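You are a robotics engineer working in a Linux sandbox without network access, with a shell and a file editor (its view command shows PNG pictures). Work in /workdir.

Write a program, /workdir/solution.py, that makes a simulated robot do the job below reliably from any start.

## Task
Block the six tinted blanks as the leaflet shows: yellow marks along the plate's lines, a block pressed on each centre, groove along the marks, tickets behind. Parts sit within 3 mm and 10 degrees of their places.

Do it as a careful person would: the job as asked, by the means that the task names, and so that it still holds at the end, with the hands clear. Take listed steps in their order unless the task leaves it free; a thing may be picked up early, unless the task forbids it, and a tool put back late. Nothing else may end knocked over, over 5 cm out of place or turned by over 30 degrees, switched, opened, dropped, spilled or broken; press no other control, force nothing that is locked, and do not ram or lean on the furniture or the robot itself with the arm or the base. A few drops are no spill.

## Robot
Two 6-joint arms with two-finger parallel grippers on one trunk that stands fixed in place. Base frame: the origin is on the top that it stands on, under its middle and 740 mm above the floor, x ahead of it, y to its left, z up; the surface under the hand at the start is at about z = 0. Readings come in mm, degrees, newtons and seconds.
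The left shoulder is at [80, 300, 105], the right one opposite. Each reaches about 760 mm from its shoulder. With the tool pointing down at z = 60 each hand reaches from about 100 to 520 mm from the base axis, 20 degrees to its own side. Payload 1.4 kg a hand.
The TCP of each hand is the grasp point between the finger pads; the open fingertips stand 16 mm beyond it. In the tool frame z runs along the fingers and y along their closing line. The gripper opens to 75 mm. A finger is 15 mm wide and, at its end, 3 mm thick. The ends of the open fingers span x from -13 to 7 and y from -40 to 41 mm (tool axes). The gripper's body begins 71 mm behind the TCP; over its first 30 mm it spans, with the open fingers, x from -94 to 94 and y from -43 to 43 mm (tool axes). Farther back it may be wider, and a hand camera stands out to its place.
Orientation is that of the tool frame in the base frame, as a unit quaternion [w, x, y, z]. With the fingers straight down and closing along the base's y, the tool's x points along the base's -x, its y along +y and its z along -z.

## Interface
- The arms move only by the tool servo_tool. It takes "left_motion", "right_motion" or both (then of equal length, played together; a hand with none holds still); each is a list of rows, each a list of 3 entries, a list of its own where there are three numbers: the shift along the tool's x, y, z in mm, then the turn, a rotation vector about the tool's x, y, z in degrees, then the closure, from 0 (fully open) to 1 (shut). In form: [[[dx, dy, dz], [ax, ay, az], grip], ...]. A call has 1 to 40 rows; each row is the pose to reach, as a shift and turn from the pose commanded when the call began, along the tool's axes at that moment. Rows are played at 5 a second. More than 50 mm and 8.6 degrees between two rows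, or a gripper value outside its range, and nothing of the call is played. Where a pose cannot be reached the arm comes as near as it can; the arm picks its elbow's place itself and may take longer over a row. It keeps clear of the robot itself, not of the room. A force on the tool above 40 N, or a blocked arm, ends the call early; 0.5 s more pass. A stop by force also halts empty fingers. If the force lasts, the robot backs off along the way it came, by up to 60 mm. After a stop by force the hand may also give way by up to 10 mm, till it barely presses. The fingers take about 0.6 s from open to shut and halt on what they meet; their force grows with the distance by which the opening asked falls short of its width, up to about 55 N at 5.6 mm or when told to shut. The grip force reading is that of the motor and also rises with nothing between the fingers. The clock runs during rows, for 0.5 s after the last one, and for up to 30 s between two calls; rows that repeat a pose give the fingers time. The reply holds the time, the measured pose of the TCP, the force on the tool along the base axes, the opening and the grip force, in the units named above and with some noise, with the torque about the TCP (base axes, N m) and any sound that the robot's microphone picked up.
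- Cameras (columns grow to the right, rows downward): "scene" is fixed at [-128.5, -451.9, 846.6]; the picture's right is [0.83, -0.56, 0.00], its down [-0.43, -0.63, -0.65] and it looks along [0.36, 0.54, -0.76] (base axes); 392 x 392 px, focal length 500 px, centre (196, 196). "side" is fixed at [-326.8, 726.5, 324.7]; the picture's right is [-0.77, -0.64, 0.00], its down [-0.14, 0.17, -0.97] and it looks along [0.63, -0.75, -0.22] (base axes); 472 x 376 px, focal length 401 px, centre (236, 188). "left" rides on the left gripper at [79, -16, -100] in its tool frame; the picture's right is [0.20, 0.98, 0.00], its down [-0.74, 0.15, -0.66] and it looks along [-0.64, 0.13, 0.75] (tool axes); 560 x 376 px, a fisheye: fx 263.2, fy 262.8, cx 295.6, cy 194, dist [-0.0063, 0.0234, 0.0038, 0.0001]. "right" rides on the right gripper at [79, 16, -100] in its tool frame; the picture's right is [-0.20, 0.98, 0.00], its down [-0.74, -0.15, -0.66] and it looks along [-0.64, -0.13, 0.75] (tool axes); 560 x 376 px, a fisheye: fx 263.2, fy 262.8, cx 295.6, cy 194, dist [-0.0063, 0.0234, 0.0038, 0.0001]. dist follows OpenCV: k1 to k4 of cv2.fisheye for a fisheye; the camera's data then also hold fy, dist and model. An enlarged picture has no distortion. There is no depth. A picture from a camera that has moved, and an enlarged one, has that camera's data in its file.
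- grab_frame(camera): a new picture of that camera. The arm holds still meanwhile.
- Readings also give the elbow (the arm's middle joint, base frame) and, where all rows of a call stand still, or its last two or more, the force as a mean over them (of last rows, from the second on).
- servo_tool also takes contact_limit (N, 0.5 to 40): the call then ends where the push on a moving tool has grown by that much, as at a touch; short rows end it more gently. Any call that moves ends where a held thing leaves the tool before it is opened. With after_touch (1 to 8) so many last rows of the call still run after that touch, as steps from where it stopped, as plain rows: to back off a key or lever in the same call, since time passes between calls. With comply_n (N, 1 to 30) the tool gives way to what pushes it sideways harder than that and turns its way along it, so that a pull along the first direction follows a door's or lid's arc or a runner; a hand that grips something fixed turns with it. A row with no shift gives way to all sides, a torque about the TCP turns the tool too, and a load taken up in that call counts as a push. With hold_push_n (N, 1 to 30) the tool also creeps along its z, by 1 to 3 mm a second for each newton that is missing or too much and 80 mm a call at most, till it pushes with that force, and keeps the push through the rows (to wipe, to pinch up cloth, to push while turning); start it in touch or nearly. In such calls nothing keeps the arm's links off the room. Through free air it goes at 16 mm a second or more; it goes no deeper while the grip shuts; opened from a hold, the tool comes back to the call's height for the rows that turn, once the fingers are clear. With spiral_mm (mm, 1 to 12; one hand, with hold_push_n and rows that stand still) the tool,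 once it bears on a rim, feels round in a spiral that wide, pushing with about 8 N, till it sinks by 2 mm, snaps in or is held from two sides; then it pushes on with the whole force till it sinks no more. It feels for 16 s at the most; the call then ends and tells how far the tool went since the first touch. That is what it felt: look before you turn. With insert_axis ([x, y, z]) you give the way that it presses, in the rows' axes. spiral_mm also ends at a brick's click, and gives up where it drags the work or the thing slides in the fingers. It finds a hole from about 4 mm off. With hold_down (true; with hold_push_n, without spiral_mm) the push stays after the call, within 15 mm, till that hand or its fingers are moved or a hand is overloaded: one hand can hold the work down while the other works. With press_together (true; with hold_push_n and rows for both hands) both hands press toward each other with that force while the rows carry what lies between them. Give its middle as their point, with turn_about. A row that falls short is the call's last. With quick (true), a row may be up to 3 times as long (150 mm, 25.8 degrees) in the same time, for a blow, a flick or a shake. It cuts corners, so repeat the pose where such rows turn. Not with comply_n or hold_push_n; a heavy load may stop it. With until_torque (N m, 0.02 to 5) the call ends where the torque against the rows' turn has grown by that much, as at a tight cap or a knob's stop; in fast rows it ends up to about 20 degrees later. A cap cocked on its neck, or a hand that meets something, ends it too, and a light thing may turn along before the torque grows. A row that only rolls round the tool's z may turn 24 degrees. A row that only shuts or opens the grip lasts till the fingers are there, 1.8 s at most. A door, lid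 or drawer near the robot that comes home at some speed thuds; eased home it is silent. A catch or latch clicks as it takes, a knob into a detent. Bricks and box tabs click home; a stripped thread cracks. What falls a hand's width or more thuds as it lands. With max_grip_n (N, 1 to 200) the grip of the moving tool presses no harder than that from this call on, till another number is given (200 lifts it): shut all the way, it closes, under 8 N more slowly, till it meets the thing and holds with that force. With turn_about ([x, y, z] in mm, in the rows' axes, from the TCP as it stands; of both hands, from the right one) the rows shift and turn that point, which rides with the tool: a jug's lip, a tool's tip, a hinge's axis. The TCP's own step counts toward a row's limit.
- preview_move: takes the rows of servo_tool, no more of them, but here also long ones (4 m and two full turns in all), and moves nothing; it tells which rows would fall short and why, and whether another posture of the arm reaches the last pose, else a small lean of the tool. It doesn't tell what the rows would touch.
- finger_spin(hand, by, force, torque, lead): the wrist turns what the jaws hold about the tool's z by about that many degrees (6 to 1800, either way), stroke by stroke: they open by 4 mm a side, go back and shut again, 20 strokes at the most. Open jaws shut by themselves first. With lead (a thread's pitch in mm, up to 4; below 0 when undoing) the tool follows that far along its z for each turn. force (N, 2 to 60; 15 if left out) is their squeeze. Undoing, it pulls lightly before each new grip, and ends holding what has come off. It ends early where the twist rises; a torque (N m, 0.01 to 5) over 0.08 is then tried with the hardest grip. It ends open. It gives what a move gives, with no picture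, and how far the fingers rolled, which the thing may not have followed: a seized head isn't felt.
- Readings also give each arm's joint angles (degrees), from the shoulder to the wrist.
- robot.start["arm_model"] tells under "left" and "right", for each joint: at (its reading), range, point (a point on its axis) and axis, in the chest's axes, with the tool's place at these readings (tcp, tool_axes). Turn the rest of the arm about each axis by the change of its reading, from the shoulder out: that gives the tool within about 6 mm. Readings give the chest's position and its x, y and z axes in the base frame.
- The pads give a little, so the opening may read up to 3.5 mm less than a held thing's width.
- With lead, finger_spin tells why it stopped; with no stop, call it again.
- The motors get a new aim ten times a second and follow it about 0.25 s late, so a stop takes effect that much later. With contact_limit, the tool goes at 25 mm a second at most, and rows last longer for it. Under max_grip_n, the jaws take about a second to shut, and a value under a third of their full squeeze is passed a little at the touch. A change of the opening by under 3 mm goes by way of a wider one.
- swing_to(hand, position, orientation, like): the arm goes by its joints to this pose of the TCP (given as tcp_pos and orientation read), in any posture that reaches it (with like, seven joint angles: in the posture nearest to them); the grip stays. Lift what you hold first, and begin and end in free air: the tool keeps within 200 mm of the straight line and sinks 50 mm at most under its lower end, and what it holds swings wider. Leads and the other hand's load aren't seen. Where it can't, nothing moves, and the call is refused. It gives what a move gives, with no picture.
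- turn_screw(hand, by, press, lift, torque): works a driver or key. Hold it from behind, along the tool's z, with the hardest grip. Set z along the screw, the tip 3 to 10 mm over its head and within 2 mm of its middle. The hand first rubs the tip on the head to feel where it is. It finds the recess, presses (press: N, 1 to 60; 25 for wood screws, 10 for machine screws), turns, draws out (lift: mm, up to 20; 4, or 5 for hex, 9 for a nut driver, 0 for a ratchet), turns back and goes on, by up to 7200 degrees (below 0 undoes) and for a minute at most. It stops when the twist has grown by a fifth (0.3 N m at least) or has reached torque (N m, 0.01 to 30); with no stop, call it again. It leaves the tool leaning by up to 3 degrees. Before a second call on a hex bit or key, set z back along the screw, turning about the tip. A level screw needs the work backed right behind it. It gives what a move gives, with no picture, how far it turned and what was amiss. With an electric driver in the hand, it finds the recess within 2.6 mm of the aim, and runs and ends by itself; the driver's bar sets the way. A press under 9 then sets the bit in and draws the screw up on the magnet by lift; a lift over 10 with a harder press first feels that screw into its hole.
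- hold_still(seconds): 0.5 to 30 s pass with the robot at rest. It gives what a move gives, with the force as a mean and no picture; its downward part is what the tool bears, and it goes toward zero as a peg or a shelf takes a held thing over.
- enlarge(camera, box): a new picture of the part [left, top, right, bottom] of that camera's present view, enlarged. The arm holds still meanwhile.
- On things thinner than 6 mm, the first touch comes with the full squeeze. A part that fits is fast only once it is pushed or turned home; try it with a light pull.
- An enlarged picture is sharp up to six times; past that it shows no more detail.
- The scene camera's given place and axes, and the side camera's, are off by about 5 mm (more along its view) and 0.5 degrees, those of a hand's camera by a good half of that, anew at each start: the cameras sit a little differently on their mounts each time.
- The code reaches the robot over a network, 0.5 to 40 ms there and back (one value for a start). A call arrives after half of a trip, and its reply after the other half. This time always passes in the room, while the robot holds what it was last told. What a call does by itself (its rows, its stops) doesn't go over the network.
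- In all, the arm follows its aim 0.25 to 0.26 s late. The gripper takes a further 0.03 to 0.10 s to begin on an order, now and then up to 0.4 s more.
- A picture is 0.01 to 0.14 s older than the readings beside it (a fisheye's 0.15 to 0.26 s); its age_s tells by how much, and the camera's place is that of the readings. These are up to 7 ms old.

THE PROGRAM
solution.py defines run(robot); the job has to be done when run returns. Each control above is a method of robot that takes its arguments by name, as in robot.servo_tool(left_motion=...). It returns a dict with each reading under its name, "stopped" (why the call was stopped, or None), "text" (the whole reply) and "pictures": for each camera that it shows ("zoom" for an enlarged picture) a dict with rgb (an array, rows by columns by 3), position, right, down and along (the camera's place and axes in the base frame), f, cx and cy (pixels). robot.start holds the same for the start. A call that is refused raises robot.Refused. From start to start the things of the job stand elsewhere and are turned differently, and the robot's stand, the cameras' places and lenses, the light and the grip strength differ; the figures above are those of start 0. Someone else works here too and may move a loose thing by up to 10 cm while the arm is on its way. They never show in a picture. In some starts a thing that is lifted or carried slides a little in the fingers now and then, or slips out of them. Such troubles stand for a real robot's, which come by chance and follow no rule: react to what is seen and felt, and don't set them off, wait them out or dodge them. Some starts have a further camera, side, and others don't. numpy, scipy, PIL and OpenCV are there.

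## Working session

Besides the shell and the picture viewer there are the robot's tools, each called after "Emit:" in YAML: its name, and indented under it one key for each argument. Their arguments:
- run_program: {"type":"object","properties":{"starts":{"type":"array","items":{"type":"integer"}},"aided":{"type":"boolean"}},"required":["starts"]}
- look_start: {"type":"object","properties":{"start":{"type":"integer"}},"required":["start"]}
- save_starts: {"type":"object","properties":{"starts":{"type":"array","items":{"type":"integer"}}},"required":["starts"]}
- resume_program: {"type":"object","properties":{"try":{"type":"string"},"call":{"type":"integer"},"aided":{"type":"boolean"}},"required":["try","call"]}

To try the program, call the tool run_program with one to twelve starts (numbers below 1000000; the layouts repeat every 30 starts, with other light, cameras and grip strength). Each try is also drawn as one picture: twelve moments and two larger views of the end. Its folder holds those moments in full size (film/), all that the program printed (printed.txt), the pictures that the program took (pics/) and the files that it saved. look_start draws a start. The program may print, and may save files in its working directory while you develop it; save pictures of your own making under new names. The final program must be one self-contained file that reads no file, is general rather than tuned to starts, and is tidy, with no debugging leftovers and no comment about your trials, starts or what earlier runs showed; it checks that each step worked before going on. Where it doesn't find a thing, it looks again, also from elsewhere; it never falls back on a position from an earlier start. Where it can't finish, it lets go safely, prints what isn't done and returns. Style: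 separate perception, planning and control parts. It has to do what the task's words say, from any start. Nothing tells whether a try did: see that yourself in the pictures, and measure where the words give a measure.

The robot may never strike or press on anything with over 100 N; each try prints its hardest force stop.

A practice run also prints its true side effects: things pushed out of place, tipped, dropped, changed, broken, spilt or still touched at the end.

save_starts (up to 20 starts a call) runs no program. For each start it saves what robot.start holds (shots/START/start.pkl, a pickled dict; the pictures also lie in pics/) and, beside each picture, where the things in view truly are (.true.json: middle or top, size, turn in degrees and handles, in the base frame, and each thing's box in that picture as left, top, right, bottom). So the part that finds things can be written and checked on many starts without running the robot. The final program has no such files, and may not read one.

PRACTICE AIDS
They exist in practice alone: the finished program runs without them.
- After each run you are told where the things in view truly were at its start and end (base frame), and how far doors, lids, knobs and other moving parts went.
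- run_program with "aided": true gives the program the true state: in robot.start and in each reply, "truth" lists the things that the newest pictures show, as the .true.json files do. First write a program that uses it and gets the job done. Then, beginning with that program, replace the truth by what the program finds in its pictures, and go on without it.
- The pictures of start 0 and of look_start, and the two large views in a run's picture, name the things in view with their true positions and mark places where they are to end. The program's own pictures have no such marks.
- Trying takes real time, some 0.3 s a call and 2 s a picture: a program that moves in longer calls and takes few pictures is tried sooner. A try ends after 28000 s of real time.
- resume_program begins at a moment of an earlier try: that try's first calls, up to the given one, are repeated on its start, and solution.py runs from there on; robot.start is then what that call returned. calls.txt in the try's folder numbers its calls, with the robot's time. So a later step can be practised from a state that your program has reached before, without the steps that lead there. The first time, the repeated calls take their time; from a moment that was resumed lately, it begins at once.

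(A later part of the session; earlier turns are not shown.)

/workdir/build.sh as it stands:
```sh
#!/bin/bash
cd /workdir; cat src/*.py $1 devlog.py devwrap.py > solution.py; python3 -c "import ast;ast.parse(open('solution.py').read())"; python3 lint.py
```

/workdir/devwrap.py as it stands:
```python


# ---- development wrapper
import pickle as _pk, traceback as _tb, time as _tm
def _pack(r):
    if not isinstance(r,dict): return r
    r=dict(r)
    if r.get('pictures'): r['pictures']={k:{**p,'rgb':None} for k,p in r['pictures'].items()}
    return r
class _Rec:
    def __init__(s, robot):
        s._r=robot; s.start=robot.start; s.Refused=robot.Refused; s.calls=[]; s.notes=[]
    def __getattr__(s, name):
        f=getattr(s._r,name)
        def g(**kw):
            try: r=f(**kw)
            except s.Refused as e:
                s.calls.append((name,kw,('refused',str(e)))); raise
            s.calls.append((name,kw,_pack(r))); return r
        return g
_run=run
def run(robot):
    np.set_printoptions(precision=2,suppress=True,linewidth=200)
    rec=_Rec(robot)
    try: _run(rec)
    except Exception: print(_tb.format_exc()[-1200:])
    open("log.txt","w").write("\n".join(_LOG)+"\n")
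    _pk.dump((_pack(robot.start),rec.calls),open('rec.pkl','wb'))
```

```bash
cd /workdir; cat src/60_handle.py
```

```text
class Handler:
    """Picks up and sets down parts, steering each step by the hand's camera.

    A goal is a function that gives a part's pose to be, as the estimate now has it.
    """

    PRESS = 24.0             # newtons on a block

    def __init__(self, scene, eyes):
        self.scene, self.eyes = scene, eyes

    def pick(self, part, plan):
        arm, how = plan.arm, HANDLING[part.kind]
        point = carry(inverse(plan.grip), (0, 0, how.contact))

        def grasp(height=0.0):
            return shift(z=height) @ self.scene.pose(part) @ plan.grip

        arm.set_opening(how.opening)
        arm.travel(grasp(HOVER))
        self.eyes.follow(arm, part)
        if distance(arm.pose, grasp()) > 2.5:
            arm.move(grasp(HOVER - 4), pace=0.5)
        arm.move(grasp(1), pace=0.4, free=False)
        for _ in range(4):
            self.eyes.follow(arm, part)
            miss = carry(arm.pose, point) - carry(grasp(), point)
            if max(np.linalg.norm(miss[:2]), abs(miss[2])) < how.slack:
                break
            arm.nudge(grasp(), point, 0.9)
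            arm.level(grasp(), point)
        if np.linalg.norm(miss) > 5:
            raise Setback(f"the fingers do not get round the {part}")
        arm.grip(0, max_grip_n=how.squeeze)
        if not self.holds(arm, part):
            raise Setback(f"the fingers missed the {part}")
        self.scene.put(part, self.scene.pose(part), arm.side)
        part.local = between_pads(part.local, part.kind, how.contact)
        arm.move(shift(z=HOVER) @ arm.pose, pace=0.4)
        self.eyes.follow(arm, part)

    @staticmethod
    def holds(arm, part):
        return not arm.slipped and -4.5 < arm.opening - HANDLING[part.kind].width < 1.5

    @staticmethod
    def hand_for(arm, pose, lead=(0, 0, 0)):
        """The hand's pose with its load at a pose, and where in the hand the load's lead lies."""
        return pose @ inverse(arm.load.local), carry(arm.load.local, lead)

    def miss(self, part, pose, lead=(0, 0, 0)):
        """How far a part's lead is from where it would be with the part at a pose."""
        return carry(self.scene.pose(part), lead) - carry(pose, lead)

    def place(self, arm, goal, base=None):
        """Brings the held part home to its goal. A block has a base, the blank that it goes on."""
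        part = arm.load
        arm.travel(self.hand_for(arm, shift(z=HOVER + 5) @ goal())[0])
        self.eyes.follow(arm, part, base)
        if base:
            self.stick(arm, goal, base)
        else:
            self.insert(arm, goal)

    def leave(self, arm, goal, base=None):
        """Lets go of a part at its goal, and sees that it stays."""
        part = arm.load
        self.release(arm, goal())
        self.eyes.follow(arm, part, base)

    def steer(self, arm, goal, lead, within, looks, base=None):
        """Brings the held part's lead over a goal, so that the shoulder alone can lower it there.

        Tells whether that came right within so many looks.
        """
        part, height = arm.load, 13.0 if base else 10.0
        for look in range(looks):
            target = self.hand_for(arm, goal(), lead)
            if look == 0 or np.abs(arm.misaim(*target)).max() > 6:
                arm.poise(*target, height)
            else:
                arm.nudge(*target, 0.7 * within, height)
            self.eyes.follow(arm, part, base)
            if np.abs(arm.misaim(*self.hand_for(arm, goal(), lead))).max() < within * (1 + look / 6):
                return True
        return False

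    def stick(self, arm, goal, base):
        """Presses a block onto its blank. The pad takes at the first touch, so it aims well."""
        part = arm.load
        for within in np.linspace(1.1, 1.8, 6):
            if self.steer(arm, goal, (0, 0, 0), 0.55, 7, base):
                arm.swing(*self.hand_for(arm, shift(z=5) @ goal()))
                self.eyes.follow(arm, part, base)
                touches = self.miss(part, goal())[2] < 1.5
                if touches or np.linalg.norm(arm.misaim(*self.hand_for(arm, goal()))) < within:
                    break
        else:
            raise Setback(f"the {part} could not be steered over its blank")
        try:
            arm.swing_on(*self.hand_for(arm, shift(z=-3) @ goal()))
            self.press(arm, part)
        except Setback:
            self.release(arm, goal())        # lifting it now would lift the blank as well
            raise

    def press(self, arm, part):
        force = self.PRESS
        for _ in range(4):
            arm.push(force, part.local[:3, 3], seconds=2)
            felt = arm.force[2]
            if felt > self.PRESS - 4:
                break
            force += min(5, self.PRESS - felt)
        arm.push(0, part.local[:3, 3])
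        if felt < self.PRESS / 2:
            raise Setback(f"the {part} met nothing to be pressed on")

    def insert(self, arm, goal):
        """Lowers a blank between its pins, or a ticket into its slot with one corner first.

        Where it comes down on a rim, it is lifted and tried again, a little to one side.
        """
        part = arm.load
        if part.kind == "ticket":
            near = np.sign(part.local[0, 0])
            lead, tilt, depth, within = near * TICKET_HALF * X, near * 3.0, SLOT_DEPTH, 0.5
        else:
            lead, tilt, depth, within = np.zeros(3), 0.0, PIN_TOP - PLATE_SEAT_TOP - 2, 0.7
        for aside in 2 * [(0, 0), (0, 0), (0, 0.6), (0, -0.6), (0.7, 0), (-0.7, 0)]:
            entry = shift(*aside, depth) @ shift(*lead) @ turn(Y, tilt) @ shift(*-lead)
            self.steer(arm, lambda: goal() @ entry, lead, within, 4)
            arm.swing(*self.hand_for(arm, shift(z=2) @ goal() @ entry, lead))
            arm.swing_on(*self.hand_for(arm, shift(z=-5.5) @ goal() @ entry, lead))
            self.eyes.follow(arm, part)
            miss = self.miss(part, goal() @ entry, lead)
            if miss[2] < -1.5 and np.linalg.norm(miss[:2]) < 4 and self.sink(arm, goal):
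                return
        raise Setback(f"the {part} does not go into its place")

    def sink(self, arm, goal):
        """Lets a part that has entered its place go all the way down. Tells whether it did."""
        for beyond in (1, 3, 6):
            if self.miss(arm.load, goal())[2] < 1.5:
                break
            arm.move(self.hand_for(arm, shift(z=-beyond) @ goal())[0], pace=0.15, free=False)
            self.eyes.follow(arm, arm.load)
        miss = self.miss(arm.load, goal())
        return miss[2] < 2.7 and np.linalg.norm(miss[:2]) < 4

    def release(self, arm, pose):
        """Opens the fingers and rises, leaving the held part at about a pose."""
        part = arm.load
        self.scene.put(part, pose)
        if part.kind == "block":
            arm.grip(HANDLING["block"].width + 2.5)        # it settles on the dome between the pads
        self.withdraw(arm, part)

    @staticmethod
    def withdraw(arm, part):
        arm.grip(HANDLING[part.kind].opening)
        arm.move(shift(z=HOVER) @ arm.pose, pace=0.5)

    def put_back(self, arm, origin):
        """Returns the held part to where it came from: by sight if it can, else by the readings."""
        try:
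            self.place(arm, origin)
            self.leave(arm, origin)
        except Setback:
            if arm.load:
                hand = self.hand_for(arm, origin())[0]
                arm.travel(shift(z=HOVER) @ hand)
                arm.move(hand, pace=0.2, free=False)
                self.release(arm, origin())
```

```bash
cd /workdir; cat src/70_job.py; cat src/40_plan.py
```

```text
# ======================================================================================
# The job
# ======================================================================================

@dataclass(eq=False)
class Place:
    """Where a part is to end, in the plate's frame. A block's place lies on a blank's."""

    name: str
    kind: str
    colour: str
    local: np.ndarray
    base: object = None
    pressed: bool = False    # whether a block has been pressed on here
    tries: int = 0
    failed: list = field(default_factory=list)       # the hand's grasp poses in the tries that failed


def leaflet_steps():
    """The places, in the leaflet's order: blanks, red blocks, blue blocks, tickets."""
    blanks, blocks = [], []
    for (colour, x), row in zip(ROWS.items(), ("front", "back")):
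        seats = [Place(f"the {row} {tint} blank", "blank", tint, flat(x, y, 90, PLATE_SEAT_TOP))
                 for tint, y in COLUMNS.items()]
        blanks += seats
        blocks.append([Place(f"the block on {seat.name}", "block", colour, shift(z=BLANK_TOP) @ seat.local, seat)
                       for seat in seats])
    tickets = [Place(f"the {tint} ticket", "ticket", tint, flat(SLOT_X, y, -90, PLATE_TOP))
               for tint, y in COLUMNS.items()]
    return [blanks, *blocks, tickets]


class Job:
    TRIES, ROUNDS = 7, 3     # for each place, and for the whole job
    ANGLES = ((0, 0), 0), ((90, 0), 0), ((-80, 0), 0), ((0, 120), 30), ((0, -120), -30)     # to look from
    SWEEP = list(itertools.product((250, 430), range(-300, 501, 200)))

    def __init__(self, robot):
        self.scene = Scene()
        self.left, self.right = self.arms = [Arm(robot, side, self.scene) for side in ("left", "right")]
        self.eyes = Eyes(robot, self.scene)
        self.handler = Handler(self.scene, self.eyes)
        self.steps = leaflet_steps()
        self.active, self.rough, self.angles = None, {}, list(self.ANGLES)

    # ---- looking round

    def middle(self, name):
        """The middle (x, y) of a fixture, as well as it is known."""
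        frame = self.scene.frame(name) if name in self.scene.fixtures else flat(*self.rough[name])
        return carry(frame, FIXTURES[name].middle)[:2]

    def engage(self, arm):
        """Parks the other arm before this one goes to work."""
        if arm is not self.active:
            if arm is self.left:
                self.right.travel(parking(self.right, self.middle("right board")[1] - 45))
            else:
                self.left.travel(parking(self.left, self.middle("plate")[1] + 80))
            self.active = arm

    def overlook(self, point, away, swing=0, first=None):
        """Brings a hand's camera over a point and gives its arm, or None if neither gets there."""
        for arm in sorted(self.arms, key=lambda arm: arm is not (first or self.active)):
            pose = viewpoint(arm, np.r_[point[:2], PLATE_TOP], away, swing)
            if pose is not None:
                self.engage(arm)
                arm.travel(pose)
                return arm
        return None

    def find_fixtures(self):
        """Spots the plate and the boards from afar, then makes sure of each from close by."""
        self.rough = spot_fixtures(self.eyes.fixed_view("scene"))
        for name, first in (("plate", self.left), ("left board", self.left), ("right board", self.right)):
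            middles = [self.middle(name)]
            if name != "plate":
                middles.append(carry(self.scene.frame("plate"), (*BESIDE[name], 0))[:2])
            for point in [middle + offset for offset, _ in self.angles for middle in middles] + self.SWEEP:
                arm = self.overlook(point, 330, first=first)
                if arm and self.eyes.find_fixture(arm, name, point):
                    break
            else:
                raise Setback(f"the {name} cannot be found")
            if name != "plate":
                self.eyes.discover(self.eyes.look(arm), arm, self.middle(name), 170)

    def take_stock(self, *hints):
        """Looks from one place after another, first near the hints, until every part is known."""
        middles = [self.middle(name) for name in self.scene.fixtures]
        views = [(centre + offset, swing) for group in (hints, middles)
                 for offset, swing in self.angles for centre in group]
        for point, swing in views:
            if not self.scene.missing():
                return
            arm = self.overlook(point, 260, swing)
            if arm:
                self.eyes.discover(self.eyes.look(arm), arm, point, 170)

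    def inspect(self):
        """Looks over the plate once more, and forgets the parts that do not show where they were."""
        for y in COLUMNS.values():
            point = carry(self.scene.frame("plate"), (30, y, 0))
            arm = next(filter(None, (self.overlook(point, away) for away in (200, 260, 330))), None)
            if arm:
                view = self.eyes.look(arm)
                for part in [part for part in self.scene.parts
                             if part.support == "plate" and abs(part.local[1, 3] - y) < 40]:
                    if not self.eyes.measure(self.eyes.close_on(view, arm, [part]), part):
                        self.scene.parts.remove(part)
        self.take_stock(self.middle("plate"))

    # ---- what is where

    def occupants(self, place):
        """The parts that stand on a place, well or badly."""
        pose, room = self.scene.frame("plate") @ place.local, 2 * BLANK_RADIUS if place.kind == "blank" else 30
        return [part for part in self.scene.all_of(place.kind)
                if part.support not in self.scene.arms and distance(self.scene.pose(part), pose) < room]

    def holder(self, place):
        """The part that fills a place as the leaflet asks, or None."""
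        if place.base and not (place.pressed and self.holder(place.base)):
            return None
        for part in self.occupants(place):
            if part.colour == place.colour:
                miss = inverse(self.goal(place)) @ self.scene.pose(part)
                period = 360 if part.kind == "ticket" else 180
                if np.linalg.norm(miss[:3, 3]) < 2.9 and abs(wrap(yaw_of(miss), period)) < 8:
                    return part
        return None

    def goal(self, place):
        """The pose for a place's part. A block goes on its blank's centre, erring toward the seat's."""
        pose = self.scene.frame("plate") @ place.local
        if not place.base:
            return pose
        centre = self.scene.pose(self.occupants(place.base)[0]) @ shift(z=BLANK_TOP)
        return shift(*0.25 * (pose - centre)[:2, 3]) @ centre

    def is_stuck(self, part):
        """Whether a blank has a block on it, or a block has been pressed on. One that fell is loose."""
        pose, plate = self.scene.pose(part), self.scene.frame("plate")
        if part.kind == "blank":
            return any(distance(pose, self.scene.pose(block)) < BLANK_RADIUS for block in self.scene.all_of("block"))
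        return any(place.pressed and distance(pose, plate @ place.local) < 12
                   for place in itertools.chain(*self.steps))

    def open_places(self, step):
        """The places of a step that are still to be filled, and can be."""
        return [place for place in step if not self.holder(place) and place.tries < self.TRIES
                and (not place.base or self.holder(place.base))]

    def placed_parts(self):
        return [self.holder(place) for step in self.steps for place in step]

    # ---- doing it

    def next_move(self, places):
        """The part, place and plan to go on with, for some places of one step; or None."""
        def plan(part, place):
            if part.colour != place.colour or any(other is not part for other in self.occupants(place)):
                return None
            return plan_transfer(self.scene, part, self.goal(place), self.arms,
                                 self.occupants(place.base) if place.base else [], place.failed)

        placed = self.placed_parts()
        parts = [part for part in self.scene.all_of(places[0].kind)
                 if part not in placed and not self.is_stuck(part)]
        plans = [[plan(part, place) for place in places] for part in parts]
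        costs = np.array([[plan.cost ** 2 if plan else 1e6 for plan in row] for row in plans])
        moves = [(parts[i], places[j], plans[i][j])
                 for i, j in zip(*linear_sum_assignment(costs.reshape(len(parts), len(places)))) if plans[i][j]]
        return min(moves, key=lambda move: move[2].cost + 5 * (move[2].arm is not self.active), default=None)

    def transfer(self, part, place, plan):
        """Takes a part to its place. After a setback it frees the hand and finds the part anew."""
        arm, support, local = plan.arm, part.support, part.local
        base = place.base and self.holder(place.base)
        on_base = base and part in self.occupants(place)

        def origin():
            return self.scene.frame(support) @ local

        def goal():
            return self.goal(place) @ plan.flip

        place.tries, place.pressed = place.tries + 1, False
        self.engage(arm)
        try:
            self.handler.pick(part, plan)
            if on_base and not self.eyes.still_there(arm, base):      # the pad holds: the blank came along
                self.handler.place(arm, origin)
                self.handler.press(arm, part)
            else:
                self.handler.place(arm, goal, base)
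            place.pressed = bool(base)
            self.handler.leave(arm, goal, base)
        except Setback as setback:
            print(f"Trying again for {place.name}: {setback}")
            place.failed.append(origin() @ plan.grip)
            doubtful = {part, setback.part or part}
            hints = [self.scene.pose(other)[:2, 3] for other in doubtful]
            if arm.load and self.handler.holds(arm, part):
                self.handler.put_back(arm, origin)
                hints.append(origin()[:2, 3])
            else:
                self.handler.withdraw(arm, part)
            self.scene.parts = [other for other in self.scene.parts if other not in doubtful]
            self.take_stock(*hints)

    def review(self, places):
        """No way to fill these places is seen, so all parts that are not in place are sought anew."""
        print(f"Looking again for {places[0].name}")
        for place in places:
            place.tries += 2
        placed = self.placed_parts()
        self.scene.parts = [part for part in self.scene.parts if part in placed]
        self.angles.append(self.angles.pop(0))
        self.take_stock()

    def work(self):
        for _ in range(self.ROUNDS):
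            try:
                self.find_fixtures()
                self.take_stock()
                while places := next(filter(None, map(self.open_places, self.steps)), None):
                    if move := self.next_move(places):
                        self.transfer(*move)
                    else:
                        self.review(places)
                self.inspect()
                if not any(map(self.open_places, self.steps)):
                    return
            except Setback as setback:
                print(f"Starting over: {setback}")
                self.let_go()

    def let_go(self):
        """Lowers whatever is still held onto what lies under it, and leaves it there."""
        arm = self.active
        if arm and arm.load:
            part, pose = arm.load, self.scene.pose(arm.load)
            drop = max(0.0, pose[2, 3] - self.scene.floors(pose[None, :2, 3])[0])
            self.scene.parts.remove(part)
            with suppress(Setback):
                arm.move(shift(z=-drop) @ arm.pose, pace=0.2, free=False)
            with suppress(Setback):
                self.handler.withdraw(arm, part)

    def finish(self):
        if self.active:
            with suppress(Setback):
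                self.active.travel(parking(self.active, -1000 * self.active.sign))
        for place in itertools.chain(*self.steps):
            if not self.holder(place):
                print(f"Not done: {place.name}")


def run(robot):
    job = Job(robot)
    job.work()
    job.finish()


# ======================================================================================
# Planning
# ======================================================================================

JOINT_ROOM = 3.0          # degrees to keep from the joints' ends


def upright(point, heading, lean):
    """A hand at a point, fingers down, then leaning by so much toward a heading."""
    return shift(*point) @ turn(Z, heading) @ turn(Y, -lean) @ DOWN


def raised(arm, pose, height):
    """The posture over a pose at a height, leaning outward as far as the reach demands."""
    x, y, _ = pose[:3, 3]
    sideways = turn(Z, arm.kinematics.azimuth((x, y)))[:3, 1]
    options = [shift(x, y, height) @ turn(sideways, -lean) @ shift(*-pose[:3, 3]) @ pose
               for lean in (0, 1, *range(2, 46, 2))]
    postures, room = arm.solve(options)
    return postures[np.argmax(np.minimum(room, JOINT_ROOM - 1))]


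def route(arm, goal):
    """Postures from where the arm is to a pose, by way of a height that clears the bench."""
    start, load = arm.pose, arm.load
    safe = 135.0 if load and load.kind == "ticket" else 100.0
    if distance(start, goal) < 12 and np.linalg.norm(untwist(inverse(start) @ goal)[3:]) < 10:
        safe = max(start[2, 3], goal[2, 3])

    def column(pose):
        heights = np.linspace(pose[2, 3], max(safe, pose[2, 3]), 2 + int(max(0, safe - pose[2, 3]) / 20))
        return [raised(arm, pose, height) for height in heights]

    up, down = column(start)[1:], column(goal)[::-1]
    across = np.linspace(up[-1], down[0], 2 + int(np.abs(down[0] - up[-1]).max() / 12))[1:-1]
    across = [posture if pose[2, 3] > safe - 3 else raised(arm, pose, safe)
              for posture, pose in zip(across, arm.forward(across))]
    return up + across + down


def viewpoint(arm, point, away, swing=0.0):
    """A pose from which the camera sees a point clear of the fingers, or None."""
    heading = arm.kinematics.azimuth(point) + swing
    sight = arm.mount[:3, 3] + away * unit([-0.45, 0.12 * arm.sign, 1])
    poses = [upright(point, heading, lean) @ shift(*-sight) for lean in range(0, 41, 4)]
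    room = arm.solve(poses)[1]
    return next((pose for pose, free in zip(poses, room) if free > JOINT_ROOM and pose[2, 3] > 95), None)


def parking(arm, work_y):
    """A drawn-in pose clear of the other hand's work, and no farther out, where a wall may be."""
    base = arm.kinematics.base
    outward = np.clip(arm.sign * (work_y - base[1]) + 300, 0, 160)
    heading = arm.sign * np.degrees(np.arcsin(outward / 190))
    return upright(carry(flat(*base[:2], heading), (190, 0, 150)), heading, 0)


@dataclass
class Handling:
    """How a kind of part is held. Heights are over the part's underside."""

    width: float             # between the pads
    opening: float           # of the fingers, to go round it
    squeeze: float           # newtons
    contact: float           # height of the middle of the pads' touch
    tips: float              # height of the fingertips
    slack: float             # by how much the grasp may be off, sideways or in height
    bend: float              # of the elbow, below which it gets hard to set the part down exactly
    headings: tuple          # of the hand about the part, each with its cost
    flips: tuple = (0, 180)  # the turns in its place that count as right
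    offsets: tuple = (0,)    # of the grasp along the part's x
    sways: tuple = (0,)      # by which it can lean about its x in a slot


HANDLING = {
    "blank": Handling(55.0, 67.0, 30.0, 2.7, -6.0, 2.8, 65, tuple(
        (quarter + skew, abs(skew) / 8) for quarter in range(0, 360, 90) for skew in (0, -8, 8))),
    "block": Handling(15.0, 28.0, 55.0, 10.0, 5.3, 2.2, 80, tuple((heading, 0) for heading in range(0, 360, 15))),
    "ticket": Handling(1.1, 14.0, 30.0, 41.0, 32.0, 2.5, 75, ((0, 0), (180, 0)),
                       flips=(0,), offsets=(0, -10, 10, -20, 20), sways=(0, -2.7, 2.7)),
}
HOVER = 25.0


@dataclass
class Plan:
    cost: float
    arm: object
    grip: np.ndarray         # the hand in the part's frame
    flip: np.ndarray         # the part in its place's frame


@lru_cache(maxsize=None)
def grips(kind):
    """The ways to hold a kind of part: the hand's poses in the part's frame, and their costs."""
    how, poses, costs = HANDLING[kind], [], []
    for (heading, cost), offset, lean in itertools.product(how.headings, how.offsets, range(-15, 36, 5)):
        across = lean / 15 if kind == "block" else -1.0
        sine, cosine = np.sin(np.radians(lean)), np.cos(np.radians(lean))
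        corner = max((7 - across) * sine, (-5 - across) * sine)
        along = FINGER_END - (how.contact - how.tips - corner) / cosine
        poses.append(upright((offset, 0, how.contact), heading, lean) @ shift(-across, 0, -along))
        costs.append(cost + abs(offset) / 10 + (lean / (14 if lean > 0 else 7)) ** 2)
    return np.array(poses), np.array(costs)


def reach_costs(arm, poses, bend=45):
    """What it costs an arm to work at each pose and just over it; infinite out of reach.

    It is dear to stretch the arm, and to bring its camera near its own foot.
    """
    postures, room = arm.solve(poses)
    room = np.minimum(room, arm.solve(shift(z=HOVER / 2) @ poses)[1])
    stretch = np.maximum(0, bend - postures[:, Kinematics.ELBOW]) / 15
    camera = (arm.kinematics.forward(postures) @ arm.mount)[:, :2, 3] - arm.kinematics.base[:2]
    cramp = np.maximum(0, 100 - np.linalg.norm(camera, axis=1)) / 6
    return np.where(room > JOINT_ROOM, np.maximum(0, 10 - room) / 4 + stretch ** 2 + cramp ** 2, np.inf)


def crowding_cost(pose, opening, obstacles):
    """What it costs to have a hand at a pose among the obstacles; infinite if they touch."""
    gap = np.inf
    for solid in hand_solids(opening) + [CAMERA_BRACKET]:
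        solid = solid.at(pose)
        low, high = solid.wire.min(axis=0) - 10, solid.wire.max(axis=0) + 10
        for other in obstacles:
            if (other.wire.max(axis=0) > low).all() and (other.wire.min(axis=0) < high).all():
                gap = min(gap, solid.gap(other))
    return np.maximum(0, 8 - gap) ** 2 / 8 if gap > 1.5 else np.inf


def repeat_costs(poses, failed):
    """What it costs to have the hand turned as it was in the tries that failed."""
    return sum(3.0 * (np.einsum("nij,ij->n", poses[:, :3, :3], pose[:3, :3]) > 2.8) for pose in failed)


def plan_transfer(scene, part, goal, arms, ignore, failed):
    """The cheapest way to take a part from where it is to a goal, or None."""
    source, how = scene.pose(part), HANDLING[part.kind]
    poses, costs = grips(part.kind)
    costs = costs + repeat_costs(source @ poses, failed)
    options = []
    for arm, angle in itertools.product(arms, how.sways):
        sway = shift(z=SLOT_DEPTH) @ turn(X, angle) @ shift(z=-SLOT_DEPTH)
        picking = costs + abs(angle) + reach_costs(arm, source @ sway @ poses) + (0 if arm.side == "left" else 1)
        usable = np.isfinite(picking)
        for flip in [turn(Z, yaw) @ sway for yaw in how.flips] if usable.any() else ():
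            total = picking[usable] + reach_costs(arm, goal @ flip @ poses[usable], how.bend)
            options += [(Plan(cost, arm, sway @ grip, flip), goal @ flip @ grip)
                        for cost, grip in zip(total, poses[usable])]
    obstacles, best = scene.obstacles(but=(part, *ignore)), None
    for plan, end in sorted(options, key=lambda option: option[0].cost):
        if plan.cost >= (best.cost if best else np.inf):
            break
        plan.cost += sum(crowding_cost(pose, how.opening, obstacles) for pose in (source @ plan.grip, end))
        if plan.cost < (best.cost if best else np.inf):
            best = plan
    return best
```

```bash
cd /workdir; ./build.sh; cp -r src src_038
```

```text
unused globals [] unused methods []
```

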